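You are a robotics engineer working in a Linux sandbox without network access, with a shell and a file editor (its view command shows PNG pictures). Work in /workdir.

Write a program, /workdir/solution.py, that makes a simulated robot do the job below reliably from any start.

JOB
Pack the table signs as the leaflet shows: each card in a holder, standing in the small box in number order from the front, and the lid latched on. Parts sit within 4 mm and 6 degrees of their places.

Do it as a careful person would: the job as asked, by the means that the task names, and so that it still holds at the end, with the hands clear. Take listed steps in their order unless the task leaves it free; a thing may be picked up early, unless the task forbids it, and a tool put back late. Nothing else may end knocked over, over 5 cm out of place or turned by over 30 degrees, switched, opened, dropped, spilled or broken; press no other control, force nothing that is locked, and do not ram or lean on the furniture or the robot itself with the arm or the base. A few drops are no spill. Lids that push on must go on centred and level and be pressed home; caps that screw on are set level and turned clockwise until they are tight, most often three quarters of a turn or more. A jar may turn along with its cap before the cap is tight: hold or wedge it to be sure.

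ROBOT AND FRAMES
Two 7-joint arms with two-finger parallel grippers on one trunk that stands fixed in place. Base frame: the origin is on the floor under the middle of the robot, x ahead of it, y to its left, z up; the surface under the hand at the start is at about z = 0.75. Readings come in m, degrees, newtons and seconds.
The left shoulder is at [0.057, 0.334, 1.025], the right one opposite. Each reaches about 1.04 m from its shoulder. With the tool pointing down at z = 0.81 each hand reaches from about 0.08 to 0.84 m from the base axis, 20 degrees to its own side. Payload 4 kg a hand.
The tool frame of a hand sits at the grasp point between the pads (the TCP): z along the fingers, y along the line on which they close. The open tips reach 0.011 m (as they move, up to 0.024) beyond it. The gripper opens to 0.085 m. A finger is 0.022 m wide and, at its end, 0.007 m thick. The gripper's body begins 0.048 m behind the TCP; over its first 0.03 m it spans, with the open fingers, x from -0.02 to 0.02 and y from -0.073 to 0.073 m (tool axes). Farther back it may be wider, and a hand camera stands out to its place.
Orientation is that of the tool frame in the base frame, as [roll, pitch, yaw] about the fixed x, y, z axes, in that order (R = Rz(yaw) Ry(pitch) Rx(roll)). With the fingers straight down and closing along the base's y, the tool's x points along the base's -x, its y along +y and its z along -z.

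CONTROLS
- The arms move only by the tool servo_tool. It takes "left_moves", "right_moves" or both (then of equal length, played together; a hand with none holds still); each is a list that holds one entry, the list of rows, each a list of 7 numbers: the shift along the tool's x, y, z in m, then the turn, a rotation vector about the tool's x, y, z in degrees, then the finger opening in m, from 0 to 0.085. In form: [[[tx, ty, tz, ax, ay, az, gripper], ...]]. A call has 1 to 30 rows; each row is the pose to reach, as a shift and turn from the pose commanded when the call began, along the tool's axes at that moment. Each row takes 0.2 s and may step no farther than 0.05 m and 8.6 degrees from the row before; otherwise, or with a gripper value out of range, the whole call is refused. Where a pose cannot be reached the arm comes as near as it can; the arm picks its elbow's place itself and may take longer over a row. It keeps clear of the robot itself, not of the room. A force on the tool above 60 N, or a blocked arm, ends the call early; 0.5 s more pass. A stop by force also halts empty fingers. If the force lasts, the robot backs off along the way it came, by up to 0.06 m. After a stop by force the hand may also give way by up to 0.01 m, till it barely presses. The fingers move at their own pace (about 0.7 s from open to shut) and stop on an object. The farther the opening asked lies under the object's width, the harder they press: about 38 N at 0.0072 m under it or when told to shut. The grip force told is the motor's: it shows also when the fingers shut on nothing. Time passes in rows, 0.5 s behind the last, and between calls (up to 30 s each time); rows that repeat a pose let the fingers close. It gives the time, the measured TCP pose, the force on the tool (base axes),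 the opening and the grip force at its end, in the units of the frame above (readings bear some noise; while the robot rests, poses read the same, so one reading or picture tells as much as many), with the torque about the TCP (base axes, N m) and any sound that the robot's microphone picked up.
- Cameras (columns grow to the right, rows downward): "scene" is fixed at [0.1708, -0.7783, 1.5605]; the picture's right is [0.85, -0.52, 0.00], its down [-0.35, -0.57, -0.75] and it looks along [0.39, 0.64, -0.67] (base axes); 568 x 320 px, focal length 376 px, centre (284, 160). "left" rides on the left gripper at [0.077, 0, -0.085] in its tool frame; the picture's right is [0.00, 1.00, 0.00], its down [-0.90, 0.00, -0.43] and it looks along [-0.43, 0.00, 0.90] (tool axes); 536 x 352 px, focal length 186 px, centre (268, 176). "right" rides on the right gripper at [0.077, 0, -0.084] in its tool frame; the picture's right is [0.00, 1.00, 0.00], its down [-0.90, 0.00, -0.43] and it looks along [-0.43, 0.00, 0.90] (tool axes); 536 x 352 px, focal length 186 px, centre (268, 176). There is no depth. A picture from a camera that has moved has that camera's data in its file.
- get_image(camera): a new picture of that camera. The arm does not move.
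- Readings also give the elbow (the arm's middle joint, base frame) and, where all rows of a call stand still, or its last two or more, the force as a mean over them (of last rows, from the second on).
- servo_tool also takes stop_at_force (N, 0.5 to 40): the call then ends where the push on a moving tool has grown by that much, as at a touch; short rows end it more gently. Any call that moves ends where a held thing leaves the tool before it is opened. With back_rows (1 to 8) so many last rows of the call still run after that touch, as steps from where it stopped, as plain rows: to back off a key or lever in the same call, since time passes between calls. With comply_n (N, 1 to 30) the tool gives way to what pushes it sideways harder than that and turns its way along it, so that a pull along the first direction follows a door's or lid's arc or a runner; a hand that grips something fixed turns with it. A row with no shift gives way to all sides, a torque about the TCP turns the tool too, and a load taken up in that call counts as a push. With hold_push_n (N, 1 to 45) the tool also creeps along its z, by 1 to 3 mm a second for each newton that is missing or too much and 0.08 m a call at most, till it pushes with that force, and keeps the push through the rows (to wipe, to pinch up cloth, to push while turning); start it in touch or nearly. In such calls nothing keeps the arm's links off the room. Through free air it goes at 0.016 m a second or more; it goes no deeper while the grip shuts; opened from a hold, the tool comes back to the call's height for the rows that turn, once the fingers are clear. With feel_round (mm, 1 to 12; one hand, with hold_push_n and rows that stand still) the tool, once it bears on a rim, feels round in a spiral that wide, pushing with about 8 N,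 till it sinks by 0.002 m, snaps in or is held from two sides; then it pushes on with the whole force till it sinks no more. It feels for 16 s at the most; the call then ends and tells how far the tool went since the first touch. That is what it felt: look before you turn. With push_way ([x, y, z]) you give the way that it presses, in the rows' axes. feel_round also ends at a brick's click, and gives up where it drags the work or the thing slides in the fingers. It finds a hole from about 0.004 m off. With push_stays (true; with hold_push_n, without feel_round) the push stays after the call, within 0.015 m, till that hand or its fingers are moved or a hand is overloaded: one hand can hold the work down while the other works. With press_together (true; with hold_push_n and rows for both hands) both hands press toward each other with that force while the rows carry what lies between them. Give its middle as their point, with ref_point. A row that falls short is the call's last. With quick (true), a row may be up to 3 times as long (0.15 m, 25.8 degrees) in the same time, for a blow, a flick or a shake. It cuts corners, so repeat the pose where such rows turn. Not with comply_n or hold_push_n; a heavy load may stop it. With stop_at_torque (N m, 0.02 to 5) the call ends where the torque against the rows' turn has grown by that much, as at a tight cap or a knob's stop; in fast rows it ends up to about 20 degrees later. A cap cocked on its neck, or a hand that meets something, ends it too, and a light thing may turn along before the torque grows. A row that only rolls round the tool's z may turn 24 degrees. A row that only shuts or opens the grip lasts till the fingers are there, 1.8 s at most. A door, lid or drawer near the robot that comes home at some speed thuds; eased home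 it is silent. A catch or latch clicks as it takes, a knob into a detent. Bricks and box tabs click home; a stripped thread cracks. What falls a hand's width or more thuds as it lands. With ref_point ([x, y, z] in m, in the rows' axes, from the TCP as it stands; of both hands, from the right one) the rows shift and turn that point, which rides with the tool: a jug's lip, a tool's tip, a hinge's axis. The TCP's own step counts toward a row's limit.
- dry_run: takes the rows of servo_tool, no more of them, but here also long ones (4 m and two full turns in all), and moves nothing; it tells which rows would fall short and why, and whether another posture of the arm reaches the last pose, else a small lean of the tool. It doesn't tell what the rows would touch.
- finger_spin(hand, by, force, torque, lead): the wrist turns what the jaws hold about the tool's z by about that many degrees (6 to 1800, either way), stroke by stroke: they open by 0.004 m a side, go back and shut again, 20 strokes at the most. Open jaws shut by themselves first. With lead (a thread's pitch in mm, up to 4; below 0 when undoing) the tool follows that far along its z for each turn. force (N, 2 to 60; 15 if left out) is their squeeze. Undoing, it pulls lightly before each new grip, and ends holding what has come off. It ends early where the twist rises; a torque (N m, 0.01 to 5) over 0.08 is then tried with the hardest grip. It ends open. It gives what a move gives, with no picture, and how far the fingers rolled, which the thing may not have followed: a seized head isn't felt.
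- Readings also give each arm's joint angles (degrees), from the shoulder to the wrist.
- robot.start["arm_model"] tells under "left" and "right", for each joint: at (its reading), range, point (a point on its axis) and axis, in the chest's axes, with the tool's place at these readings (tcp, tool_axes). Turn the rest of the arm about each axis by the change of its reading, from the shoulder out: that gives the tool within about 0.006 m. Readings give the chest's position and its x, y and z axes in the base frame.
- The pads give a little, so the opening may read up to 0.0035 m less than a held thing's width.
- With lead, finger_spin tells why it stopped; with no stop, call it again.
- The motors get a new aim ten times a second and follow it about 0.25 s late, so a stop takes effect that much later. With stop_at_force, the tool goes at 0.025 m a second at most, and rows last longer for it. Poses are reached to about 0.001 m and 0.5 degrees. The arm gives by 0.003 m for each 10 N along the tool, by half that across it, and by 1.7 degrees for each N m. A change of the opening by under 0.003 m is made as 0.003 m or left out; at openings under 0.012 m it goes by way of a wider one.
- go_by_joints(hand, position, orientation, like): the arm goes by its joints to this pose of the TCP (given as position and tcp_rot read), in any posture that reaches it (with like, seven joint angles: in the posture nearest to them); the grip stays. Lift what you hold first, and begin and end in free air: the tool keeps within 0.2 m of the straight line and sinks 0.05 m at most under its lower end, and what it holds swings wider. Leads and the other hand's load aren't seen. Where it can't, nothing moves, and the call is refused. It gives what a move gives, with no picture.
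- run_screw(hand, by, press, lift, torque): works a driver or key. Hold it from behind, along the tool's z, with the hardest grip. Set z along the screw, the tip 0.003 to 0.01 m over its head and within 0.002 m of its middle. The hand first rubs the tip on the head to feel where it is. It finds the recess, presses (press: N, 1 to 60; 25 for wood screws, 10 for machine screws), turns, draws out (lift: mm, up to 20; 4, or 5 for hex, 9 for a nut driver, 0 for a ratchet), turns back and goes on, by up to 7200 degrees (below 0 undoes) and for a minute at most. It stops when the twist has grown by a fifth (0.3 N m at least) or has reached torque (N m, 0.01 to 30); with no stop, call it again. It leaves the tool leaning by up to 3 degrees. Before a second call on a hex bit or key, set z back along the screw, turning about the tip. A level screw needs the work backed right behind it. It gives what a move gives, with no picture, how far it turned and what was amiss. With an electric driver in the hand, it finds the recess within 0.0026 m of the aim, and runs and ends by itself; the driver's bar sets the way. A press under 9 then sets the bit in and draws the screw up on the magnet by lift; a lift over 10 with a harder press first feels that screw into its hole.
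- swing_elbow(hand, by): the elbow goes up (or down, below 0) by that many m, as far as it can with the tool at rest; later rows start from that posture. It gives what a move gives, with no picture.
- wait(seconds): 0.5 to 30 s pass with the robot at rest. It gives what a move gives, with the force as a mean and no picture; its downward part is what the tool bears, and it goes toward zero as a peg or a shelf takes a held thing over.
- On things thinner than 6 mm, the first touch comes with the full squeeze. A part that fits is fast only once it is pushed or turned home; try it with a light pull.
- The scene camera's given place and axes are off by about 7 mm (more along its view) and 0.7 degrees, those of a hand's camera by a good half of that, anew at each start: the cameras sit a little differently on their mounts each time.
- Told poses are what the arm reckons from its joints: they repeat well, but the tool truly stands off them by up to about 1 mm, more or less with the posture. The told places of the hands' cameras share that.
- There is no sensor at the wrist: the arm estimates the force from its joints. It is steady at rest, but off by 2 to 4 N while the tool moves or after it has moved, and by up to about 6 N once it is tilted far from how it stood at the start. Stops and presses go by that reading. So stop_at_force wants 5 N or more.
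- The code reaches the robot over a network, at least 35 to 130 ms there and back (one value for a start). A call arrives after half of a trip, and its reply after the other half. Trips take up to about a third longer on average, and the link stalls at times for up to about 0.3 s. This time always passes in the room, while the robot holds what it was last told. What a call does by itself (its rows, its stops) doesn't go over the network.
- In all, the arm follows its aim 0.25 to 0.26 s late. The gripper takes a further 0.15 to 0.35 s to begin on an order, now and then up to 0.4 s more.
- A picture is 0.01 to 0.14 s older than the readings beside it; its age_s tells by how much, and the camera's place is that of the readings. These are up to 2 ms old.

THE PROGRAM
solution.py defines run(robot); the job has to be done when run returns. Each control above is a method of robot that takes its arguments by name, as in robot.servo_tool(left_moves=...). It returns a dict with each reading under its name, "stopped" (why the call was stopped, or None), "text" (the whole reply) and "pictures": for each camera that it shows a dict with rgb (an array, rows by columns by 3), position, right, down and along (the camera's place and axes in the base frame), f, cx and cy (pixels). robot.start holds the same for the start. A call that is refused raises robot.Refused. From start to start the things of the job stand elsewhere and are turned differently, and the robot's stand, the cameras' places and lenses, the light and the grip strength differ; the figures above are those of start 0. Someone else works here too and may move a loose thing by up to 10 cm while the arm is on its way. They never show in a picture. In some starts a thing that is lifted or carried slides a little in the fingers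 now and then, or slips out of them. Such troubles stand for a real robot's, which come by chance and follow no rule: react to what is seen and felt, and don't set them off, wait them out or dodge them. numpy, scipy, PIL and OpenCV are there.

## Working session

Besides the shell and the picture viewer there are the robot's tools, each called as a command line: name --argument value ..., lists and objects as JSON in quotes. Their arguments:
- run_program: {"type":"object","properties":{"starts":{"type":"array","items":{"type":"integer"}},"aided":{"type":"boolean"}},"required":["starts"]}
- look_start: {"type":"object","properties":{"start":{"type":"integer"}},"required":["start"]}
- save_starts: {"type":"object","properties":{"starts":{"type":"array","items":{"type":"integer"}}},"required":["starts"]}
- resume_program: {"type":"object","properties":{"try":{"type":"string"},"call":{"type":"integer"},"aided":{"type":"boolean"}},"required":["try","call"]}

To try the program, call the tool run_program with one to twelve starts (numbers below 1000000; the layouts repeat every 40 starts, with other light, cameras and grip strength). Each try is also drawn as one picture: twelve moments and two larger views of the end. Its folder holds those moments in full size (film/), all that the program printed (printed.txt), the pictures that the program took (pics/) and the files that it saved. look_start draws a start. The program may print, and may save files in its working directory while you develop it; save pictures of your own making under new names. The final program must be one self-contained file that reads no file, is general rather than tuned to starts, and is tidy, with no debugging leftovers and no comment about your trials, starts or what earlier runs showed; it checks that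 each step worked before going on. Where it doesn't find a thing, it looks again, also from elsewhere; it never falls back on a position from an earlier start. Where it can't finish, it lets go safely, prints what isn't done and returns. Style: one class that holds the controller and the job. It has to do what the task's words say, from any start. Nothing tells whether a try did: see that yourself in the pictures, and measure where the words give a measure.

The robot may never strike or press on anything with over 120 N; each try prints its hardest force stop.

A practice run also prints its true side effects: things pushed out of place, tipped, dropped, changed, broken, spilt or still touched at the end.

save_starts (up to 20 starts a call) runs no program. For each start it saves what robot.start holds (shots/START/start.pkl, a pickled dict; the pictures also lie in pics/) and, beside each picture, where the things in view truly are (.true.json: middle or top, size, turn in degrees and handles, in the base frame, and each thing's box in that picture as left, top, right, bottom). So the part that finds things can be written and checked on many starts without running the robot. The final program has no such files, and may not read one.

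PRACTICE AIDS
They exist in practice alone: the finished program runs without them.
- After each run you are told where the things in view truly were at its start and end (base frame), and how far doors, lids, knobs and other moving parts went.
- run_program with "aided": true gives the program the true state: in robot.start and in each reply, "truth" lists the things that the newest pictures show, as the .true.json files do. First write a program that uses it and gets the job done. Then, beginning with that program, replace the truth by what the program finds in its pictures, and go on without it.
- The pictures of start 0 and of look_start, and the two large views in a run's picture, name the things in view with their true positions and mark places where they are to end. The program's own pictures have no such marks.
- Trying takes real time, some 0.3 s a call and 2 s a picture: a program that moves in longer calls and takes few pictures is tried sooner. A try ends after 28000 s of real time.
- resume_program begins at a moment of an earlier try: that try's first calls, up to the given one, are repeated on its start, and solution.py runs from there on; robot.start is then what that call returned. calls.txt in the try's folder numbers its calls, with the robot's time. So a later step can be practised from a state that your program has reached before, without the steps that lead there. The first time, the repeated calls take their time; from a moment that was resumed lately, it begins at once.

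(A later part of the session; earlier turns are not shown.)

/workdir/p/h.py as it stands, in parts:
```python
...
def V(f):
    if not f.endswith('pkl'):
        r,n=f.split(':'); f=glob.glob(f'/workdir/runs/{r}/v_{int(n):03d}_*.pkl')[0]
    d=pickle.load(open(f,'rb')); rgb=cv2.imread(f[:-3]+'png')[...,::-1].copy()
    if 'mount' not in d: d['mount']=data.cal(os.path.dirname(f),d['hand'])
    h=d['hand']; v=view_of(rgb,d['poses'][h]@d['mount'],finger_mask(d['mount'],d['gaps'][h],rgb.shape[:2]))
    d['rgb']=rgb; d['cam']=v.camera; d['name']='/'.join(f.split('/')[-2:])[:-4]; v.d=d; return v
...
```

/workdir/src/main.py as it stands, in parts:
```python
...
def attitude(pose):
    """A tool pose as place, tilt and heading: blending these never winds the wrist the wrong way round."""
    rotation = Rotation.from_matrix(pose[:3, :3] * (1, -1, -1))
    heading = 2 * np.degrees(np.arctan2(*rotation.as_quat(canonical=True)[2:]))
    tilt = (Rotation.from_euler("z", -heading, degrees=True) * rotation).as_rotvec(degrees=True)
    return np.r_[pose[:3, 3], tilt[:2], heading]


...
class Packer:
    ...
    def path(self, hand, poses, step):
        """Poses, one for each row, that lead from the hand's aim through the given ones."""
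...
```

```bash
cd /workdir; sed -n 880,1300p src/main.py
```

```text
    def mouth(self, hand, colour):
        """The frame of a card whose foot is just at the mouth of its holder."""
        return facing(self.box @ self.slots[colour], yaw_of(self.box) - 90 * SIDE[hand]) @ shift(z=62)

    def reaches_mouth(self, hand, colour, grip):
        high = (grip @ (0, 0, TIP, 1))[2] > 38
        return high and reaches(hand, *(shift(z=z) @ self.mouth(hand, colour) @ grip for z in (-35, 50)))

    def showing(self, hand):
        """Where a hand shows its card, and the pose from which the other hand looks at the card's face."""
        card = shift(np.clip(self.box[0, 3], 540, 620), self.box[1, 3] + 215, 865) @ turn("z", -15 * SIDE[hand])
        return card, card @ shift(0, -135 * SIDE[hand], 50) @ tool(90 * SIDE[hand], 58)

    def see_flat(self, hand, colour, guess):
        self.travel(hand, shift(*guess[:2, 3], 900) @ tool(-45 * SIDE[hand], 20))
        views = [self.look(hand)]
        fits = search(views, CARD_FLAT, shift(*guess[:2, 3], TABLE), (110, 110), 180, colour, count=12)
        flat, quality = best(refine(views, CARD_FLAT, fit, (3, 60, 0, 0, 0, 2), colour) for fit, _ in fits)
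        require(quality > 0.5, f"the {colour} card is not where it was seen")
        return flat

    def rub(self, hand, opening, poses):
        """Presses the fingertips on a flat card and takes it along."""
        self.park(OTHER[hand])
        self.travel(hand, shift(z=35) @ poses[0], opening)
        self.move(hand, shift(z=-10) @ poses[0], step=5, stop_at_force=6)
        require(self.aim[hand][2, 3] - poses[0][2, 3] < 8, f"something is in the way of the {hand} hand")
        press = {"pressing": True, "hold_push_n": 10, "push_way": (-self.aim[hand][2, :3]).tolist()}
        self.play({hand: [self.aim[hand]] * 3}, **press)
        self.aim[hand] = self.pose(hand)
        rise = self.aim[hand][2, 3] - poses[0][2, 3]
        self.move(hand, *(shift(z=rise) @ pose for pose in poses[1:]), step=15, **press)
        self.aim[hand] = self.pose(hand)
        self.move(hand, shift(z=25) @ self.aim[hand], step=15)

    def plan_stroke(self, start, end, leans):
        """The hand, and its poses with the shut fingertips at start and at end."""
        blocks, plans = self.obstacles(), []
        for hand, heading, lean in product(SIDE, (-90, -45, 0), leans):
            tips = shift(z=lean / 6) @ tool(heading * SIDE[hand], lean) @ shift(z=-TIP)
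            ends = [shift(*place[:3, 3]) @ tips for place in (start, end)]
            if reaches(hand, *ends):
                plans.append((max(0, 15 - clearance(gripper_balls(0), blocks, *ends)) + 0.1 * lean, hand, ends))
        require(plans, "no hand can get at the fallen card")
        return min(plans, key=first)[1:]

    def drag_card(self, start, end):
        hand, ends = self.plan_stroke(level(start, TABLE + 2), level(end, TABLE + 2), (0, 20, 35))
        self.rub(hand, 0, ends)
        return hand

    def rake(self, card):
        """Draws a card by its far edge off the thing that it lies on, toward the lane."""
        way = (self.lane() - card @ shift(z=35))[:2, 3]
        way /= norm(way)
        rim = [card @ shift(x, 0, z) for x, z in ((0, 0), (0, 70), (-70, 35), (70, 35))]
        behind = shift(*-19 * way, -8) @ max(rim, key=lambda point: point[2, 3] - way @ point[:2, 3])
        behind[2, 3] = max(behind[2, 3], TABLE + 18)
        hand, (start, _) = self.plan_stroke(behind, shift(*60 * way) @ behind, (0,))
        self.park(OTHER[hand])
        self.travel(hand, shift(z=35) @ start, opening=0)
        self.move(hand, start, step=5, stop_at_force=5)
        self.move(hand, shift(*70 * way) @ self.aim[hand], step=5, stop_at_force=10)
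        self.move(hand, shift(*-5 * way, 25) @ self.aim[hand], step=15)

    def turn_card(self, flat, twist):
        """A flat card turns with two fingertips only while it slides, so they go round in small circles."""
        hand = min(SIDE, key=lambda hand: abs(norm(stretch(hand, flat @ tool())) - 500))
        press = facing(flat, -20 * SIDE[hand] - twist / 2) @ shift(z=12.5) @ tool()
        laps = np.ceil(abs(twist) / 22)
        self.rub(hand, OPEN, [shift(18 * np.cos(2 * np.pi * laps * share) - 18, 18 * np.sin(2 * np.pi * laps * share))
                              @ press @ turn("z", -twist * share) for share in np.linspace(0, 1, int(8 * laps) + 1)])
        return hand

    @staticmethod
    def edge_grip(card):
        """The tool round the near end of a flat card's header, rolled up so that the hand clears the table."""
        return card @ shift(-48, 0, 59) @ turn("x", -30 * card[2, 1]) @ pinch(-10, 0)

    def plan_edge(self, flat):
        """The hand, and where a flat card has to lie for it with one end over the table's edge."""
        blocks, plans = self.obstacles() + [(self.edge @ shift(300, 0, -50), (300, 900, 50))], []
        for hand, y, skew in product(SIDE, range(-90, 91, 15), range(-15, 16, 5)):
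            goal = self.edge @ shift(15, self.lane()[1, 3] + y) @ turn("z", skew - 90 * SIDE[hand])
            around = self.edge_grip(facing(goal @ LYING, 0))
            if reaches(hand, around, around @ shift(z=-45)):
                room = clearance(gripper_balls(34), blocks, around, around @ shift(z=-45))
                twist = abs(offset(goal, flat)[5])
                plans.append((30 * max(0, 10 - room) + 0.3 * abs(y) + abs(skew) + 0.5 * twist, hand, goal))
        require(plans, "no hand can get at the table's edge")
        return min(plans, key=first)[1:]

    def take_flat_card(self, colour, flat):
        """Slides a fallen card part way over the table's edge and takes it there by its faces."""
        taker, goal = self.plan_edge(flat)
        hand = "left" if flat[1, 3] > 0 else "right"
        self.park(OTHER[hand])
        for _ in range(10):
            flat = self.see_flat(hand, colour, flat)
            twist = offset(goal, flat)[5]
            if abs(twist) > 12 and apart(flat, self.lane()) > 35:
                hand, flat = self.drag_card(flat, self.lane()), self.lane()
            elif abs(twist) > 12:
                hand = self.turn_card(flat, np.clip(1.15 * twist, -66, 66))
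            elif apart(flat, goal) > 15 or abs(flat[0, 3] - goal[0, 3]) > 4:
                hand, flat = self.drag_card(shift(35) @ flat, shift(35) @ goal), goal
            else:
                break
        else:
            raise RuntimeError(f"the {colour} card does not get to the table's edge")
        self.park(OTHER[taker])
        around = self.edge_grip(facing(goal @ LYING, 0))
        around[1, 3] = self.edge_grip(facing(flat @ LYING, 0))[1, 3]
        self.travel(taker, around @ shift(z=-45), opening=34)
        self.approach(taker, around)
        self.fingers(taker, 0)
        self.move(taker, shift(z=50) @ around, step=10)
        self.grasp(taker, self.pose(taker) @ inv(pinch(48, 0, -48)), 1.6)
        self.move(taker, shift(20, 0, 110) @ around, shift(110, 0, 200) @ around, step=25)
        self.home(taker)

    def find_card(self, colour):
        """The best fit of a card that has fallen on or against something, at the rack or at the box."""
        views, fits = self.overview + self.inspect("right"), []
        for middle, span, turns in ((self.lane() @ shift(0, 90, 11), (140, 210, 11), (180, 15, 45)),
                                    (self.box @ shift(z=50), (90, 110, 46), (180, 15, 90)),
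                                    (self.box @ shift(z=25), (70, 70, 22), (180, 60, 90))):
            fits += search_askew(views, CARD_FACE, middle, span, turns, kind=colour)
        return refine(views, CARD_FACE, best(fits)[0], (25, 2, 2, 3, 3, 3), colour, samples=8000, rounds=20)

    def lay_down(self, hand):
        """Stands the held card in the lane so that it leans away from the table's edge, and lets it fall flat."""
        pose = self.lane() @ shift(-40) @ turn("y", 20) @ tool(-90 * SIDE[hand], 25)
        corners = pose @ self.held[hand] @ np.array(list(product((-70, 70), (0,), (0, 70), (1,)))).T
        pose = shift(*(pose[:2, 3] - corners[:2].mean(1)), TABLE - corners[2].min()) @ pose
        self.rise(hand, 1010)
        self.move(hand, shift(z=1010 - pose[2, 3]) @ pose, shift(z=30) @ pose)
        self.move(hand, shift(z=-40) @ self.aim[hand], step=5, stop_at_force=6)
        self.release(hand, 14, 40)

    def take_askew_card(self, colour, card):
        """Pinches a card by a raised edge; one that lies low and flat is drawn down onto the table."""
        crowded = card[2, 2] < 0.94 and self.attempt % 2  # its top may rest against another card's
        grips = [(cost + crowded * grip[0] + flip / 6,
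                  shift(z=35) @ turn("xz", (flip, end)) @ shift(z=-35) @ pinch(*grip))
                 for flip, end, (cost, *grip) in product((0, 180), (0, 180), CARD_GRIPS)]
        plans = (abs(card[2, 1]) < 0.8 or card[2, 3] > TABLE + 60) and self.plan_rescue(card, grips, 1.6)
        if not plans:
            return self.rake(card)
        hand, grip, _ = plans[0]
        self.rescue(card, plans[0], 1.6)
        self.held[hand] = self.held[hand] @ turn("z", 180 * (grip[0, 0] < 0))
        if grip[2, 2] > -0.4:
            self.lay_down(hand)

    def take_card(self, colour):
        flat, quality = best(search(self.overview, CARD_FLAT, shift(620, 100, TABLE), (330, 400), 180, colour))
        if quality > 0.45:
            self.cards.pop(colour, None)
            return self.take_flat_card(colour, flat)
        guess = self.cards.get(colour)
        if guess is None or self.attempt:
            card, quality = self.find_card(colour)
            if quality > 0.28 and (guess is None or quality > match(self.overview, CARD_FACE, guess, colour) + 0.2):
                self.cards.pop(colour, None)
                return self.take_askew_card(colour, card)
        require(guess is not None, f"the {colour} card is not to be seen")
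        self.park("right")
        direct = [pinch(47, lean, -0.75 * lean) for lean in (10, 20, 30, 40)]
        grips = [grip for grip in direct if self.reaches_mouth("left", colour, grip)]
        grips += [pinch(47, lean, lean - 70) for lean in (40, 30, 20, 10)]  # these leave room for the other hand
        grip = next((grip for grip in grips if reaches("left", guess @ grip, guess @ grip @ shift(z=-40))), None)
        require(grip is not None, f"the {colour} card is out of reach")
        self.travel("left", guess @ grip @ shift(z=-70))
        card = locate([self.look("left")], CARD_TOP, guess, 0.25, colour + " card", colour, (3, 3, 0, 0, 0, 1.5))
        require(apart(card, guess) < 14, f"the {colour} card has been moved")
        self.fingers("left", 14)
        self.move("left", card @ grip @ shift(z=-45))
        again, quality = refine([self.look("left")], CARD_TOP, card, (25, 6, 0, 0, 0, 3), colour)
        require(quality > 0.25 and apart(again, card) < 5, f"the {colour} card has been moved")
        self.approach("left", card @ grip)
        self.grasp("left", card, 1.6)
        del self.cards[colour]
        self.carry("left", card @ shift(z=25), card @ shift(z=110), step=20)

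    def measure_card(self, hand, colour):
        """The other hand looks at how the card sits in the fingers."""
        card, witness = self.showing(hand)
        self.travel(hand, card @ inv(self.held[hand]))
        self.travel(OTHER[hand], self.carried(hand) @ inv(card) @ witness)
        views, guess, pads = [self.look(OTHER[hand])], self.carried(hand), self.pose(hand) @ shift(z=14)
        card = inv(pads) @ guess
        slid, _ = refine(views, placed(CARD_FACE, card), pads, (18, 0, 18, 0, 45, 0), colour, samples=15000)
        seen, quality = refine(views, CARD_FACE, slid @ card, (4, 4, 4, 0, 3, 0), colour)
        require(quality > 0.45, f"the {colour} card is not to be seen in the hand")
        self.held[hand] = self.held[hand] @ nudges([offset(seen, guess) * (1, 0, 1, 0, 1, 0)])[0]

    def hand_over(self, giver):
        taker = OTHER[giver]
        self.park(taker)
        card = shift(np.clip(self.box[0, 3] - 50, 520, 600), self.box[1, 3] + 215, 865) @ turn("z", -90 * SIDE[giver])
        self.carry(giver, card)
        grip = card @ turn("z", 180) @ pinch(50, 44, -42)
        self.travel(taker, grip @ shift(z=-60), opening=20)
        self.approach(taker, grip)
        self.grasp(taker, self.carried(giver) @ turn("z", 180), 1.6)
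        self.origin[taker] = self.origin[giver]
        self.release(giver, 20, 32)
        self.park(giver)

    def insert_card(self, colour):
        if not self.held:
            self.take_card(colour)
        if not self.held:
            return
        for _ in range(3):
            hand = next(iter(self.held))
            self.measure_card(hand, colour)
            if self.reaches_mouth(hand, colour, inv(self.held[hand])):
                break
            self.hand_over(hand)
        else:
            raise RuntimeError(f"no hand reaches the holder for the {colour} card")
        self.park(OTHER[hand])
        self.carry(hand, *(shift(*self.box[:2, 1] * y, 50) @ self.mouth(hand, colour) for y in (180, 0)))
        self.find_box([self.look(hand)])
        self.carry(hand, shift(z=44) @ self.mouth(hand, colour), shift(z=14) @ self.mouth(hand, colour), step=15)
        self.find_box([self.look(hand)])
        mouth = self.mouth(hand, colour)
        self.carry(hand, shift(z=10) @ mouth, shift(z=-36) @ mouth, step=4, stop_at_force=6)
        if offset(self.carried(hand), mouth)[2] < -25:
            self.release(hand, 14, 50)
        else:
            print(f"The {colour} card met the edge of its holder.")
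            self.carry(hand, shift(z=50) @ mouth, step=15)

    def card_seated(self, colour):
        views = self.inspect(min(SIDE, key=lambda hand: apart(self.aim[hand], self.box)))
        self.find_box(views)
        seat = self.box @ self.slots[colour] @ shift(z=4)
        card, quality = refine(views, CARD_TOP, seat, (6, 4, 20, 0, 8, 2), colour)
        return quality > 0.35 and offset(card, seat)[2] < 6

    # Lid and latches

    def beside(self, hand, y, z):
        """The shut fingers on their side of the box, pointing in and down, with their tips at y and z."""
        return self.box @ shift(0, y * SIDE[hand], z) @ tool(-90 * SIDE[hand], 50) @ shift(-11, 0, -TIP)

    @staticmethod
    def under_latch(angle, radius):
        """Where fingertips (y, z) carry a latch that stands open by angle."""
        angle = np.radians(angle + 8.3)
        return 102.1 + radius * np.sin(angle), 69.5 + radius * np.cos(angle)

    def see_latch(self, hand):
        self.travel(hand, self.beside(hand, 185, 115), opening=0)
        view = self.look(hand)
        box = locate([view], SHUT_BOX if self.covered else BOX, self.box, 0.3, "box", fine=(3, 3, 0, 0, 0, 1.5))
        require(apart(box, self.box) < 10, "the box has been moved")
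        self.latches[hand] = latch_angle(view, self.box, hand)
        return self.latches[hand]

    def latch_raised(self, hand):
        self.find_box(self.inspect(hand))
        return 36 < self.see_latch(hand) < 100

    def set_latch(self, hand):
        """Brings a latch to where it is clear of the lid and can be pushed shut."""
        if self.latches[hand] >= 100:
            return self.raise_latch(hand)
        inside, outside = (self.box @ shift(0, y * SIDE[hand], 98) @ tool(-90 * SIDE[hand]) @ shift(z=-TIP)
                           for y in (70, 118))
        self.travel(hand, shift(z=25) @ inside, opening=0)
        self.approach(hand, inside, outside, step=5)

    def raise_latch(self, hand):
        """Swings a hanging latch up on the fingertips."""
        start = self.beside(hand, *self.under_latch(158, 28))
        self.move(hand, shift(z=-12) @ start @ shift(z=-45), shift(z=-12) @ start, step=12, stop_at_force=12)
        require(apart(self.aim[hand], start) < 22, f"something is in the way of the {hand} hand")
        arc = [self.beside(hand, *self.under_latch(angle, np.interp(angle, (110, 145), (29.5, 28))))
               for angle in range(158, 70, -4)]
        self.play({hand: [shift(z=-8) @ start, shift(z=-4) @ start] + arc}, pressing=True)
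        self.move(hand, shift(z=-4) @ arc[-1] @ shift(z=-12), self.beside(hand, 185, 115), step=12)

    def lid_seat(self):
        return self.box @ SEAT

    def find_lid(self):
        """The lid, flat on the table or else askew on or against the box."""
        fits = search(self.overview, LID, shift(600, -380, TABLE), (250, 300), 90)
        if best(fits)[1] < 0.6:
            views = self.overview + self.inspect("right")
            fits += search_askew(views, LID, self.box @ shift(0, -30, 70), (70, 100, 30), (25, 25, 90))
            fits += search_askew(views, LID, self.box @ shift(0, -170), (110, 70, 3), (45, 45, 90))
        lid, quality = best(fits)
        require(quality > 0.4, "the lid is not to be seen")
        return lid

    def take_lid(self):
        guess = facing(self.find_lid(), 30)
        over = shift(z=45) @ self.lid_seat()
        lean = next((lean for lean in (0, 8, 16) if reaches("right", over @ pinch(11, lean))), 24)
        grip = pinch(11 + lean / 6, lean)
        self.travel("right", guess @ shift(z=110) @ grip)
        lid = locate([self.look("right")], LID, guess, 0.5, "lid")
        require(apart(lid, guess) < 15, "the lid has been moved")
        self.fingers("right", 40)
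        self.approach("right", lid @ shift(z=45) @ grip, lid @ grip, step=15)
        self.grasp("right", lid, 15.6)
        aside = shift(-30, -25) @ lid
        self.carry("right", shift(z=12) @ lid, shift(z=25) @ aside, shift(z=135) @ aside, step=20)
        self.carry("right", shift(*aside[:2, 3], TABLE + 135) @ turn("z", yaw_of(self.lid_seat())))

    def put_lid_on(self):
        self.park("left")
        if not self.held:
            self.take_lid()
        self.carry("right", shift(z=45) @ self.lid_seat())
        view, guess = self.look("right"), self.carried("right")
        self.find_box([view])
        lid, quality = refine([view], LID, guess, (12, 2, 12, 0, 8, 1), samples=4000)
        require(quality > 0.45, "the lid is not to be seen in the hand")
        slid = offset(lid, guess) * (1, 0, 1, 0, 1, 0)
        self.held["right"] = self.held["right"] @ nudges([slid * (np.abs(slid) > (5, 0, 2, 0, 2, 0))])[0]
        self.carry("right", shift(z=35) @ self.lid_seat())
        self.seat("right", self.lid_seat())
        self.release("right", 40, 45)

    def lid_seated(self):
        """A lid that lies level at the height of its seat is in it, and so shows where the box stands."""
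        views = self.inspect("right")
        rough, _ = refine(views, LID, level(self.lid_seat(), TABLE + 83), (25, 25, 0, 0, 0, 8), samples=4000)
        lid, quality = refine(views, LID, rough, (6, 6, 16, 6, 6, 2), samples=5000)
        self.covered = (min(quality, match(views, HANDLE, lid)) > 0.44
                        and abs(lid[2, 3] - TABLE - 82) < 5 and lid[2, 2] > np.cos(np.radians(3)))
        if self.covered:
            self.box = level(lid @ inv(SEAT), TABLE)
        return self.covered

    def latches_shut(self):
        require(self.lid_seated(), "the lid does not sit on the box")
        return max(self.see_latch(hand) for hand in ("right", "left")) < 10

    def shut_latches(self):
        """Both hands push at once, so that the box stays where it is."""
        def both(points):
            return self.play({hand: [self.beside(hand, *point) for point in points] for hand in SIDE}, pressing=True)

        for hand in SIDE:
            if self.latches[hand] >= 100:
                self.raise_latch(hand)
        both([(170, 90), (155, 72), (140, 60), (130, 54), (130, 54)])
        both([self.under_latch(angle, 29.5) for angle in range(105, 40, -5)]
             + [(122, 88.5), (120, 90), (118, 91.5), (116, 92.5)])
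        rest = {hand: self.force(hand) for hand in SIDE}
        self.clicks = 0
        for y in range(114, 80, -2):
            if not both([(y + 1, 94), (y, 94)]) or self.clicks >= 2:
                break
            if max(norm(self.force(hand) - rest[hand]) for hand in SIDE) > 46:
                break
        self.play({hand: [shift(*self.box[:2, 1] * SIDE[hand] * back) @ self.aim[hand] for back in range(4, 41, 4)]
                   for hand in SIDE}, pressing=True)

    # The job

    def persist(self, done, act, *what):
        """Acts until the check passes; a new attempt begins with a new look over the table."""
        lost = not self.overview
        for self.attempt in range(ATTEMPTS):
            try:
                if lost:
                    self.survey()
                if self.held or not done(*what):
                    act(*what)
                    lost = not self.held
                    if self.held or not done(*what):
                        continue
                self.headroom = 0
                return True
            except (RuntimeError, self.robot.Refused) as trouble:
                print(f"Trouble: {trouble}.")
                lost = True
        return False

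    def steps(self):
        for colour in ("blue", "red", "yellow", "green"):
            yield f"the holder for the {colour} card is not in its bay", self.bay_filled, self.fill_bay, colour
        for colour in BAYS:
            yield f"the {colour} card is not in its holder", self.card_seated, self.insert_card, colour
        for hand in SIDE:
            yield f"the {hand} latch is not raised", self.latch_raised, self.set_latch, hand
        yield "the lid is not on", self.lid_seated, self.put_lid_on
        yield "the lid is not latched", self.latches_shut, self.shut_latches

    def run(self):
        for hand in SIDE:
            self.home(hand)
        for missing, *step in self.steps():
            if not self.persist(*step):
                print(f"Not done: {missing}, nor is what comes after that.")
                break
        else:
            print("The signs are packed and the lid is latched.")
        for finish, hand in [(self.put_back, hand) for hand in self.held] + [(self.park, hand) for hand in SIDE]:
            try:
                finish(hand)
            except (RuntimeError, self.robot.Refused) as trouble:
                print(f"Trouble: {trouble}.")


def run(robot):
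    Packer(robot).run()
```

```bash
cd /workdir; cat p/h.py; cat p/s11.py; cat rs.py; free -m; nproc
```

```text
import sys,glob,pickle,os
sys.path.insert(0,'/workdir/src')
import data
from data import plane,grid,tile,as_frame,true,true_box
from main import *
import main
np.set_printoptions(precision=1,suppress=True,linewidth=170)
def files(tag,runs): return sorted(glob.glob(f'/workdir/runs/{runs}*/v_*_{tag}.pkl'))
def V(f):
    if not f.endswith('pkl'):
        r,n=f.split(':'); f=glob.glob(f'/workdir/runs/{r}/v_{int(n):03d}_*.pkl')[0]
    d=pickle.load(open(f,'rb')); rgb=cv2.imread(f[:-3]+'png')[...,::-1].copy()
    if 'mount' not in d: d['mount']=data.cal(os.path.dirname(f),d['hand'])
    h=d['hand']; v=view_of(rgb,d['poses'][h]@d['mount'],finger_mask(d['mount'],d['gaps'][h],rgb.shape[:2]))
    d['rgb']=rgb; d['cam']=v.camera; d['name']='/'.join(f.split('/')[-2:])[:-4]; v.d=d; return v
def pairs(tag,runs):
    fs=files(tag,runs); out=[]; k=0
    while k<len(fs)-1:
        a,b=fs[k],fs[k+1]
        if os.path.dirname(a)==os.path.dirname(b) and int(os.path.basename(b)[2:5])==int(os.path.basename(a)[2:5])+1: out.append((a,b)); k+=2
        else: k+=1
    return out
def truths(vs,name):
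    out=[]
    for v in vs:
        for t in v.d['truth']:
            if name in t['name'] and t not in out: out.append(t)
    return out
def draw(view,model,pose,im=None,s=2,kind='pale'):
    if im is None: im=cv2.resize(view.d['rgb'][...,::-1],None,fx=s,fy=s,interpolation=cv2.INTER_CUBIC)
    r,w=responses(view,model,pose[None],kind,0.8)
    q=((model[:,0]@pose.T)[:,:3]-view.camera[:3,3])@view.camera[:3,:3]; uv=CENTRE+FOCAL*q[:,:2]/q[:,2:]
    for (u,v),a,b in zip(uv,r[0],w[0]):
        if b>0.3: cv2.circle(im,(int(((u+.5)*s-.5)*8),int(((v+.5)*s-.5)*8)),8,(0,255,0) if a>0.4 else (0,255,255) if a>0 else (0,0,255),-1,shift=3)
    return im
from s8 import *
import sys
class P(Packer):
    def __init__(s, run, k):
        s.vs=[V(f'{run}:{k}'),V(f'{run}:{k+1}')]
        s.overview=surveyviews(run,k); s.box=locate(s.vs,BOX,level(s.vs[1].d['box'],TABLE),0.2,'box')
        s.edge,_=refine(s.overview, EDGE, shift(450, 0, TABLE), (170, 0, 0, 0, 0, 3), "bright", samples=4000)
        s.headroom=0; s.aim={"left":shift(440,490,1010)@tool(-30,10),"right":shift(550,-200,950)@tool(90,22)}; s.cards={}; s.held={}; s.slots=dict(s.vs[0].d['slots']); s.holders=[]
        for colour in BAYS:
            card, quality = best(search(s.overview, CARD_TOP, shift(620, 260, TABLE + 6), (270, 220), 50, colour))
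            if quality > 0.27: s.cards[colour] = card
    def inspect(s,hand): return s.vs
for c in sys.argv[1:]:
    run,k=c.split(':'); p=P(run,int(k))
    tr={tuple((inv(p.box)@np.r_[np.multiply(t['centre'],1000),1])[:3].round().astype(int).tolist()):t['tilt'] for t in truths(p.overview+p.vs,'holder')}
    print(c,list(p.slots),tr, 'lane',(inv(p.box)@p.lane())[:2,3]); t=time.time()
    p.find_holders()
    print('   ->',[att(h,p.box) for h in p.holders],list(p.slots),'missing',p.missing(),round(time.time()-t))
    p.lift_holder=lambda *plan: print('   lift',plan[0],att(plan[1],p.box),plan[3])
    p.rescue=lambda h,plan,*a: print('   rescue',att(h,p.box),plan[0],attitude(inv(p.box)@plan[2]),'grip',attitude(plan[1]),'spot',attitude(p.free_spot(*plan[:2])@plan[1]))
    p.put_aside=lambda h: None
    t=time.time()
    try: p.take_holder('green')
    except RuntimeError as e: print('   ',e)
    print('   ',round(time.time()-t))
"""rs.py RUN CALL [ONLY colours]: writes src/r.py with what the program knew at that call."""
import sys, glob, pickle
sys.path.insert(0, 'src')
from main import shift, turn, BAYS
run, call = sys.argv[1], int(sys.argv[2])
ds = [pickle.load(open(f, 'rb')) for f in sorted(glob.glob(f'runs/{run}/v_*.pkl'))]
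mount = {d['hand']: d['mount'].round(6).tolist() for d in ds}
past = [d for d in ds if d['call'] <= call] or ds[:1]
d = past[-1]
last = {t['name'].split()[0]: t for e in past for t in e['truth'] or [] if 'table card' in t['name']}
cards = {k: shift(t['centre'][0] * 1000, t['centre'][1] * 1000, 756) @ turn('z', t['yaw']) for k, t in last.items() if t['tilt'] < 9 and abs(t['centre'][2] - .791) < .0015 and abs(t['yaw']) < 45}
L = lambda m: {k: v.round(6).tolist() for k, v in m.items()}
open('src/r.py', 'w').write(f"\nRESUME = dict(call={call}, mount={mount}, box={None if d['box'] is None else d['box'].round(6).tolist()}, slots={L(d['slots'])}, held={L(d['held'])}, cards={L(cards)})\nONLY = {tuple(sys.argv[3:])}\n")
print(d['tag'], d['call'], list(d['slots']), list(d['held']), list(cards))
               total        used        free      shared  buff/cache   available
Mem:            3984         320        3698          13         179        3663
Swap:              0           0           0
2
```

```bash
cd /workdir; cat runs/073_start125/printed.txt | cut -c1-200 | head -60; head -70 runs/073_start125/log.txt | cut -c1-170
```

```text
  (call 8, picture 0)
  thud enter_bay call 70
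Trouble: the right hand lost what it held.
  (call 70, picture 18)
  (call 84, picture 24)
  (call 122, picture 37)
Trouble: no holder is to be seen that a hand can get at.
  (call 135, picture 43)
  (call 148, picture 49)
Trouble: no holder is to be seen that a hand can get at.
  (call 161, picture 55)
  (call 174, picture 61)
Trouble: no holder is to be seen that a hand can get at.
  (call 187, picture 67)
  (call 200, picture 73)
Trouble: no holder is to be seen that a hand can get at.
  (call 213, picture 79)
  rescue [-132.3  293.1   39. ] [136.  -16.9 -82.1] right [427.2 268.7 830.7  34.9 -18.1 -76.6] call 226 picture 85
  MISS rescue right [ 8.3  0.3  4.3  0.3 -2.1 -3. ] [384.1 279.4 970.   34.9 -18.1 -76.6] [  78.   54.    2.   46.   37.   80. -157.] call 228
Trouble: what has fallen is not where it was seen.
  (call 230, picture 86)
  MISS survey right [-3.8  7.6 10.   0.   0.  -0.3] [384.2 279.3 955.   34.9 -18.2 -76.5] [  72.   61.  -22.   41.   58.   89. -166.] call 232
  MISS survey right [ 375.3 -440.   388.5  -42.1   30.5  117.3] [ 500. -400. 1045.   -0.  -35.   60.] [  72.   61.  -22.   41.   58.   89. -166.] call 234
Trouble: the right arm fell short.
  (call 234, picture 86)
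  MISS survey right [-3.9  7.4 10.   0.  -0.  -0. ] [384.1 279.2 955.   34.9 -18.4 -76.2] [  72.   61.  -22.   41.   58.   89. -166.] call 236
  MISS survey right [-156.4 -629.2   64.1    3.    19.8   73.7] [ 505. -350. 1060.   -0.  -22.   -0.] [  72.   61.  -22.   41.   58.   89. -166.] call 238
Trouble: the right arm fell short.
  (call 238, picture 86)
  MISS survey right [-3.8  7.2 10.1  0.   0.   0. ] [384.  279.2 955.   34.9 -18.4 -76.2] [  72.   61.  -22.   41.   58.   89. -166.] call 240
  MISS survey right [ -24.8 -636.   110.4  -13.    19.6   89.4] [ 570. -330. 1050.   -0.  -30.   20.] [  72.   61.  -22.   41.   58.   89. -166.] call 242
Trouble: the right arm fell short.
  (call 242, picture 86)
  MISS survey right [-3.8  7.2 10.  -0.   0.  -0. ] [384.1 279.2 955.   34.9 -18.4 -76.2] [  72.   61.  -22.   41.   58.   89. -166.] call 244
  MISS survey right [ 375.2 -440.1  388.5  -42.1   30.5  117.3] [ 500. -400. 1045.   -0.  -35.   60.] [  72.   61.  -22.   41.   58.   89. -166.] call 246
Trouble: the right arm fell short.
  (call 246, picture 86)
  MISS survey right [-3.8  7.3 10.   0.  -0.  -0. ] [384.  279.2 955.   34.9 -18.4 -76.2] [  72.   61.  -22.   41.   58.   89. -166.] call 248
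  MISS survey right [-156.3 -629.2   64.1    3.    19.8   73.7] [ 505. -350. 1060.   -0.  -22.   -0.] [  72.   61.  -22.   41.   58.   89. -166.] call 250
Trouble: the right arm fell short.
Not done: the holder for the green card is not in its bay, nor is what comes after that.
  MISS park right [-3.8  7.2 10.   0.   0.   0. ] [384.1 279.2 955.   34.9 -18.4 -76.2] [  72.   61.  -22.   41.   58.   89. -166.] call 252
  MISS park right [ 319.2 -694.1  125.2   -1.6   37.6  100.5] [ 440. -490. 1010.   -0.  -10.   30.] [  72.   61.  -22.   41.   58.   89. -166.] call 254
Trouble: the right arm fell short.
t 718.3 calls 254 pictures 86
SURVEY call 8 t 21.7 picture 1
  4 survey        EDGE      bright q 1.07 step [-49.8   0.    0.    0.    0.   -0.2]
  6 bay_filled    BOX       pale   q 0.79 step [-0.  -0.1  0.2  0.   0.  -0.1] err [ 0.2 -0.2  0.2] yaw 0.5 tilt 0
  7 lift_holder   HOLDER    pale   q 0.86 step [0. 0. 0. 0. 0. 0.] err [-0.6 -0.7  0. ] yaw 0.5 tilt 0
  8 lift_holder   HOLDER    pale   q 0.84 step [0.3 0.3 0.  0.  0.  0. ] err [-0.3 -0.4  0. ] yaw 0.5 tilt 0
    shut right 7.2 call 27
  9 enter_bay     BOX       pale   q 0.79 step [-0.2  0.1 -0.4  0.   0.   0. ] err [-0.4 -0.3 -0.4] yaw 0.4 tilt 0
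  9 enter_bay     HOLDER    pale   q 0.60 step [-0.1 -0.  -0.2  0.  -0.   0. ] err [-0. -0. -0.] yaw 0.3 tilt 10
    call 34 t 68.0 set_down [] stopped in row 25 (right hand): the force on the tool changed by as mu
    set down [ 1.1 -0.3  0.1 -0.  -0.2 -0. ]
 11 bay_filled    BOX       pale   q 0.79 step [-0.  -0.1  0.2  0.   0.   0. ] err [ 0.2 -0.2 -0.8] yaw 0.4 tilt 0
 11 bay_filled    HOLDER    pale   q 0.48 step [ 1.1  0.7  0.   0.   0.  -0. ] err [ 0.3 -0.1  0.2] yaw -0.6 tilt 0
 11 bay_filled    BOX       pale   q 0.79 step [ 0.  -0.   0.2  0.   0.  -0.1] err [ 0.2 -0.2 -0.8] yaw 0.4 tilt 0
 11 bay_filled    HOLDER    pale   q 0.47 step [1.1 0.7 0.  0.  0.  0. ] err [ 0.3 -0.1  0.2] yaw -0.6 tilt 0
 12 lift_holder   HOLDER    pale   q 0.84 step [0. 0. 0. 0. 0. 0.] err [-0.  -0.2  0. ] yaw 0.1 tilt 0
 13 lift_holder   HOLDER    pale   q 0.86 step [ 0.6 -0.2  0.   0.   0.   0. ] err [ 0.6 -0.4  0. ] yaw 0.2 tilt 0
    shut right 7.2 call 47
 14 enter_bay     BOX       pale   q 0.77 step [-0.5 -0.2  1.1  0.   0.  -0.2] err [-0.1 -0.8  0.1] yaw 0.5 tilt 0
 14 enter_bay     HOLDER    pale   q 0.65 step [ 0.3 -0.1 -1.4  0.   0.4  0. ] err [-0.3 -0.2 -1.8] yaw -0.4 tilt 10
    call 54 t 98.7 set_down [] stopped in row 25 (right hand): the force on the tool changed by as mu
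    set down [ 0.2 -0.5 -1.4  0.   0.1  0. ]
 16 bay_filled    BOX       pale   q 0.80 step [ 0. -0. -0.  0.  0. -0.] err [ 0.3 -0.1 -0. ] yaw 0.4 tilt 0
 16 bay_filled    HOLDER    pale   q 0.43 step [-0.6 -0.1  0.   0.   0.   0.4] err [-1.1  0.1 -0. ] yaw -0.2 tilt 0
 16 bay_filled    HOLDER    pale   q 0.48 step [1.  0.8 0.  0.  0.  0.2] err [ 0.4  0.  -0. ] yaw -0.4 tilt 0
 16 bay_filled    BOX       pale   q 0.80 step [ 0.   0.  -0.1  0.   0.   0. ] err [ 0.3 -0.1 -0.1] yaw 0.5 tilt 0
 16 bay_filled    HOLDER    pale   q 0.43 step [-0.7 -0.   0.   0.   0.   0.3] err [-1.2  0.2 -0.1] yaw -0.2 tilt 0
 16 bay_filled    HOLDER    pale   q 0.48 step [1.  0.8 0.  0.  0.  0.1] err [ 0.3 -0.  -0.1] yaw -0.4 tilt 0
 17 lift_holder   HOLDER    pale   q 0.87 step [ 0. -0.  0.  0.  0. -0.] err [-0.3  0.2  0. ] yaw 0.6 tilt 0
 18 lift_holder   HOLDER    pale   q 0.85 step [ 0.4  0.2  0.   0.   0.  -0.1] err [0.1 0.4 0. ] yaw 0.5 tilt 0
    shut right 7.2 call 67
    call 70 t 117.5 enter_bay ['heard: thud, thud'] stopped in row 4 (right hand): the held thing left the tool; the comma
SURVEY call 70 t 117.5 picture 19
 22 survey        EDGE      bright q 1.12 step [-49.9   0.    0.    0.    0.   -0.2]
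 24 find_holders  BOX       pale   q 0.82 step [-0.   0.  -0.3  0.   0.   0. ] err [ 0.1 -0.2 -0.3] yaw 0.4 tilt 0
 24 find_holders  HOLDER    pale   q 0.34 step [-0.4 -0.4  0.   0.   0.   0.3] err [-0.9 -0.  -0.3] yaw -0.4 tilt 0
 24 find_holders  HOLDER    pale   q 0.41 step [1.7 0.4 0.  0.  0.  0. ] err [ 0.8 -0.3 -0.3] yaw -0.6 tilt 0
 24 bay_filled    BOX       pale   q 0.82 step [-0.   0.1 -0.3  0.   0.  -0. ] err [ 0.1 -0.2 -0.3] yaw 0.4 tilt 0
 24 bay_filled    HOLDER    pale   q 0.34 step [-0.9 -0.3  0.   0.   0.   0.3] err [-1.4  0.  -0.3] yaw -0.4 tilt 0
 24 bay_filled    HOLDER    pale   q 0.41 step [1.7 0.4 0.  0.  0.  0. ] err [ 0.8 -0.3 -0.3] yaw -0.6 tilt 0
SURVEY call 84 t 143.0 picture 25
 28 survey        EDGE      bright q 1.14 step [-49.5   0.    0.    0.    0.   -0.1]
 30 find_holders  BOX       pale   q 0.83 step [-0.   0.  -0.3  0.   0.  -0. ] err [ 0.3 -0.  -0.3] yaw 0.4 tilt 0
 30 find_holders  HOLDER    pale   q 0.32 step [-0.4 -0.5  0.   0.   0.   0.7] err [-0.8 -0.3 -0.3] yaw 0.1 tilt 0
 30 find_holders  HOLDER    pale   q 0.37 step [1.7 0.3 0.  0.  0.  0.3] err [ 1.  -0.5 -0.3] yaw -0.3 tilt 0
 31 lift_holder   HOLDER    pale   q 0.66 step [-0.  -0.2  0.   0.   0.   0.2] err [-0.2 -0.1  0. ] yaw 0.2 tilt 0
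 32 lift_holder   HOLDER    pale   q 0.62 step [0.5 0.3 0.  0.  0.  0.1] err [0.3 0.2 0. ] yaw 0.3 tilt 0
    shut right 7.2 call 104
 33 enter_bay     BOX       pale   q 0.76 step [ 0.2  0.2 -0.5  0.   0.  -0. ] err [ 0.2 -0.2 -0.5] yaw 0.4 tilt 0
 33 enter_bay     HOLDER    pale   q 0.66 step [ 0.3 -0.2 -0.3  0.   0.7  0. ] err [-0.  -0.4 -0.7] yaw 0.5 tilt 0
    call 111 t 248.7 set_down [] stopped in row 26 (right hand): the force on the tool changed by as mu
    set down [ 0.1 -0.2  0.5 -0.   0.1  0. ]
 35 bay_filled    BOX       pale   q 0.82 step [ 0.  -0.  -0.1  0.   0.  -0.1] err [-0.  -0.2 -0.1] yaw 0.3 tilt 0
 35 bay_filled    HOLDER    pale   q 0.34 step [-1.3 -0.3  0.   0.   0.   0.8] err [-1.8  0.3 -0.1] yaw 0.1 tilt 0
 35 bay_filled    HOLDER    pale   q 0.39 step [ 0.1 -1.2  0.   0.   0.  -0.3] err [ 0.2 -0.7 -0.1] yaw 0.0 tilt 0
 35 bay_filled    HOLDER    pale   q 0.36 step [1.5 1.3 0.  0.  0.  0.2] err [ 0.6  0.8 -0.1] yaw -0.5 tilt 0
 37 bay_filled    BOX       pale   q 0.79 step [ 0.  0. -0.  0.  0.  0.] err [ 0.2 -0.1 -0. ] yaw 0.6 tilt 0
 37 bay_filled    HOLDER    pale   q 0.43 step [-0.5  0.2  0.   0.   0.   0.1] err [-1.2  0.5 -0. ] yaw -0.4 tilt 0
 37 bay_filled    HOLDER    pale   q 0.35 step [ 0.1 -0.6  0.   0.   0.  -0.2] err [ 0.2 -0.2 -0. ] yaw 0.3 tilt 0
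 37 bay_filled    HOLDER    pale   q 0.48 step [ 0.9  0.7  0.   0.   0.  -0.2] err [ 0.3  0.1 -0. ] yaw -0.7 tilt 0
SURVEY call 122 t 259.6 picture 38
 41 survey        EDGE      bright q 1.06 step [-50.2   0.    0.    0.    0.   -0.1]
 43 find_holders  BOX       pale   q 0.81 step [-0.  -0.  -0.2  0.   0.  -0. ] err [-0.1 -0.4 -0.2] yaw 0.4 tilt 0
 43 find_holders  HOLDER    pale   q 0.35 step [-0.7 -0.3  0.   0.   0.   0.7] err [-1.5  0.4 -0.2] yaw 0.0 tilt 0
 43 find_holders  HOLDER    pale   q 0.38 step [ 0.4 -1.1  0.   0.   0.  -0. ] err [ 0.1 -0.5 -0.2] yaw 0.4 tilt 0
 43 find_holders  HOLDER    pale   q 0.40 step [1.5 0.3 0.  0.  0.  0.4] err [ 0.4 -0.1 -0.2] yaw -0.3 tilt 0
SURVEY call 135 t 286.6 picture 44
 47 survey        EDGE      bright q 1.11 step [-49.6   0.    0.    0.    0.   -0.1]
 49 find_holders  BOX       pale   q 0.81 step [-0.   0.   0.   0.   0.   0.1] err [-0.1 -0.5  0. ] yaw 0.4 tilt 0
 49 find_holders  HOLDER    pale   q 0.33 step [-0.1 -0.6  0.   0.   0.   0.5] err [-0.9  0.   0. ] yaw -0.1 tilt 0
 49 find_holders  HOLDER    pale   q 0.36 step [ 0.9 -1.5  0.   0.   0.   0.4] err [ 0.6 -0.9  0. ] yaw 0.7 tilt 0
```

```bash
cd /workdir; sed -n 60,72p runs/073_start125/calls.txt; python - <<'E'
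import sys; sys.path.insert(0,'p')
from h import *
for k in (4,17,18,22):
    v=V(f'073_start125:{k}')
    print(k, v.d['hand'], attitude(v.d['poses']['right']))
    for t in v.d['truth']:
        print('   ',t['name'][:30],np.multiply(t['centre'],1000),t.get('yaw'),t.get('tilt'))
E
grep -n "^6[5-9] \|^7[0-2] " runs/073_start125/joints.txt
```

```text
60 104.5 s servo_tool
61 104.6 s get_image
62 107.8 s servo_tool
63 107.9 s get_image
64 109.4 s servo_tool
65 112.8 s servo_tool
66 112.9 s get_image
67 114.3 s servo_tool
68 115.3 s servo_tool
69 116.1 s servo_tool
70 117.5 s servo_tool
71 118.5 s servo_tool
72 122.1 s servo_tool
4 right [ 504.5 -130.1 1059.2   -0.1  -35.    -0. ]
    small clear box [559. -38. 797.] -91.0 0
    lid with the black handle [ 591. -340.  769.] 91.0 0
    acrylic sign holder [467. 173. 781.] -90.0 0
    red table card [638. 368. 791.] 9.0 3
    acrylic sign holder [535. 173. 781.] -95.0 0
    yellow table card [648. 309. 791.] 9.0 3
    acrylic sign holder [614. 183. 781.] -88.0 0
    green table card [633. 398. 791.] 9.0 3
    acrylic sign holder [766. 141. 781.] -106.0 0
    blue table card [644. 335. 791.] 9.0 3
    right latch of the small box [ 558. -151.  810.] None None
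    left latch of the small box [560.  76. 810.] None None
    table sign leaflet [ 804. -231.  895.] -92.0 0
    card rack [641. 351. 760.] 9.0 0
17 right [467.1 171.7 885.1  -0.1  -0.1  90. ]
    small clear box [559. -38. 797.] -91.0 0
    lid with the black handle [ 591. -340.  769.] 91.0 0
    acrylic sign holder [467. 173. 781.] -90.0 0
    red table card [638. 368. 791.] 9.0 3
    acrylic sign holder [620. -38. 785.] -90.0 0
    yellow table card [648. 309. 791.] 9.0 3
    acrylic sign holder [498. -37. 785.] -90.0 0
    green table card [633. 398. 791.] 9.0 3
    acrylic sign holder [766. 141. 781.] -106.0 0
    blue table card [644. 335. 791.] 9.0 3
    left latch of the small box [560.  76. 810.] None None
    marker pack [515. 485. 759.] -3.0 0
    card rack [641. 351. 760.] 9.0 0
    brown kit box left front ear [467. 641. 751.] None None
    brown kit box inner wall [590. 581. 751.] None None
    brown kit box wall top [590. 610. 751.] None None
18 right [467.3 172.7 815.1  -0.1  -0.1  90.5]
    small clear box [559. -38. 797.] -91.0 0
    lid with the black handle [ 591. -340.  769.] 91.0 0
    acrylic sign holder [467. 173. 781.] -90.0 0
    red table card [638. 368. 791.] 9.0 3
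    acrylic sign holder [620. -38. 785.] -90.0 0
    yellow table card [648. 309. 791.] 9.0 3
    acrylic sign holder [498. -37. 785.] -90.0 0
    green table card [633. 398. 791.] 9.0 3
    acrylic sign holder [766. 141. 781.] -106.0 0
    blue table card [644. 335. 791.] 9.0 3
    left latch of the small box [560.  76. 810.] None None
    card rack [641. 351. 760.] 9.0 0
    marker pack [515. 485. 759.] -3.0 0
    brown kit box left front ear [467. 641. 751.] None None
    brown kit box inner wall [590. 581. 751.] None None
    brown kit box wall top [590. 610. 751.] None None
22 left [ 540.5 -129.9 1019.5    0.1  -24.9   15. ]
    small clear box [559. -38. 797.] -91.0 0
    lid with the black handle [ 591. -340.  769.] 91.0 0
    acrylic sign holder [272. 178.  11.] -80.0 104
    red table card [638. 368. 791.] 9.0 3
    acrylic sign holder [620. -38. 785.] -90.0 0
    yellow table card [648. 309. 791.] 9.0 3
    acrylic sign holder [498. -37. 785.] -90.0 0
    green table card [633. 398. 791.] 9.0 3
    acrylic sign holder [766. 141. 781.] -106.0 0
    blue table card [644. 335. 791.] 9.0 3
    right latch of the small box [ 558. -152.  810.] None None
    left latch of the small box [560.  76. 810.] None None
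    table sign leaflet [ 804. -231.  895.] -92.0 0
    card rack [641. 351. 760.] 9.0 0
    marker pack [515. 485. 759.] -3.0 0
65:65 approach [-30  13  -1 100 -10  62  63] [ 42  60 -24  54  22  69  28]
66:66 lift_holder
67:67 grasp [-30  13  -1 100 -10  62  63] [ 42  60 -24  54  22  69  28]
68:68 lift_holder [-30  13  -1 100 -10  62  63] [ 42  59 -24  54  22  71  28]
69:69 glide [-30  13  -1 100 -10  62  63] [ 42  58 -24  57  22  69  26]
70:70 enter_bay [-30  13  -1 100 -10  62  63] [ 42  53 -26  49  21  81  28]
71:71 survey [-30  13  -1 100 -10  62  63] [ 43  52 -26  45  21  86  28]
72:72 survey [-30  13  -1 100 -10  62  63] [-23  12 -18 101 -14  41  35]
```

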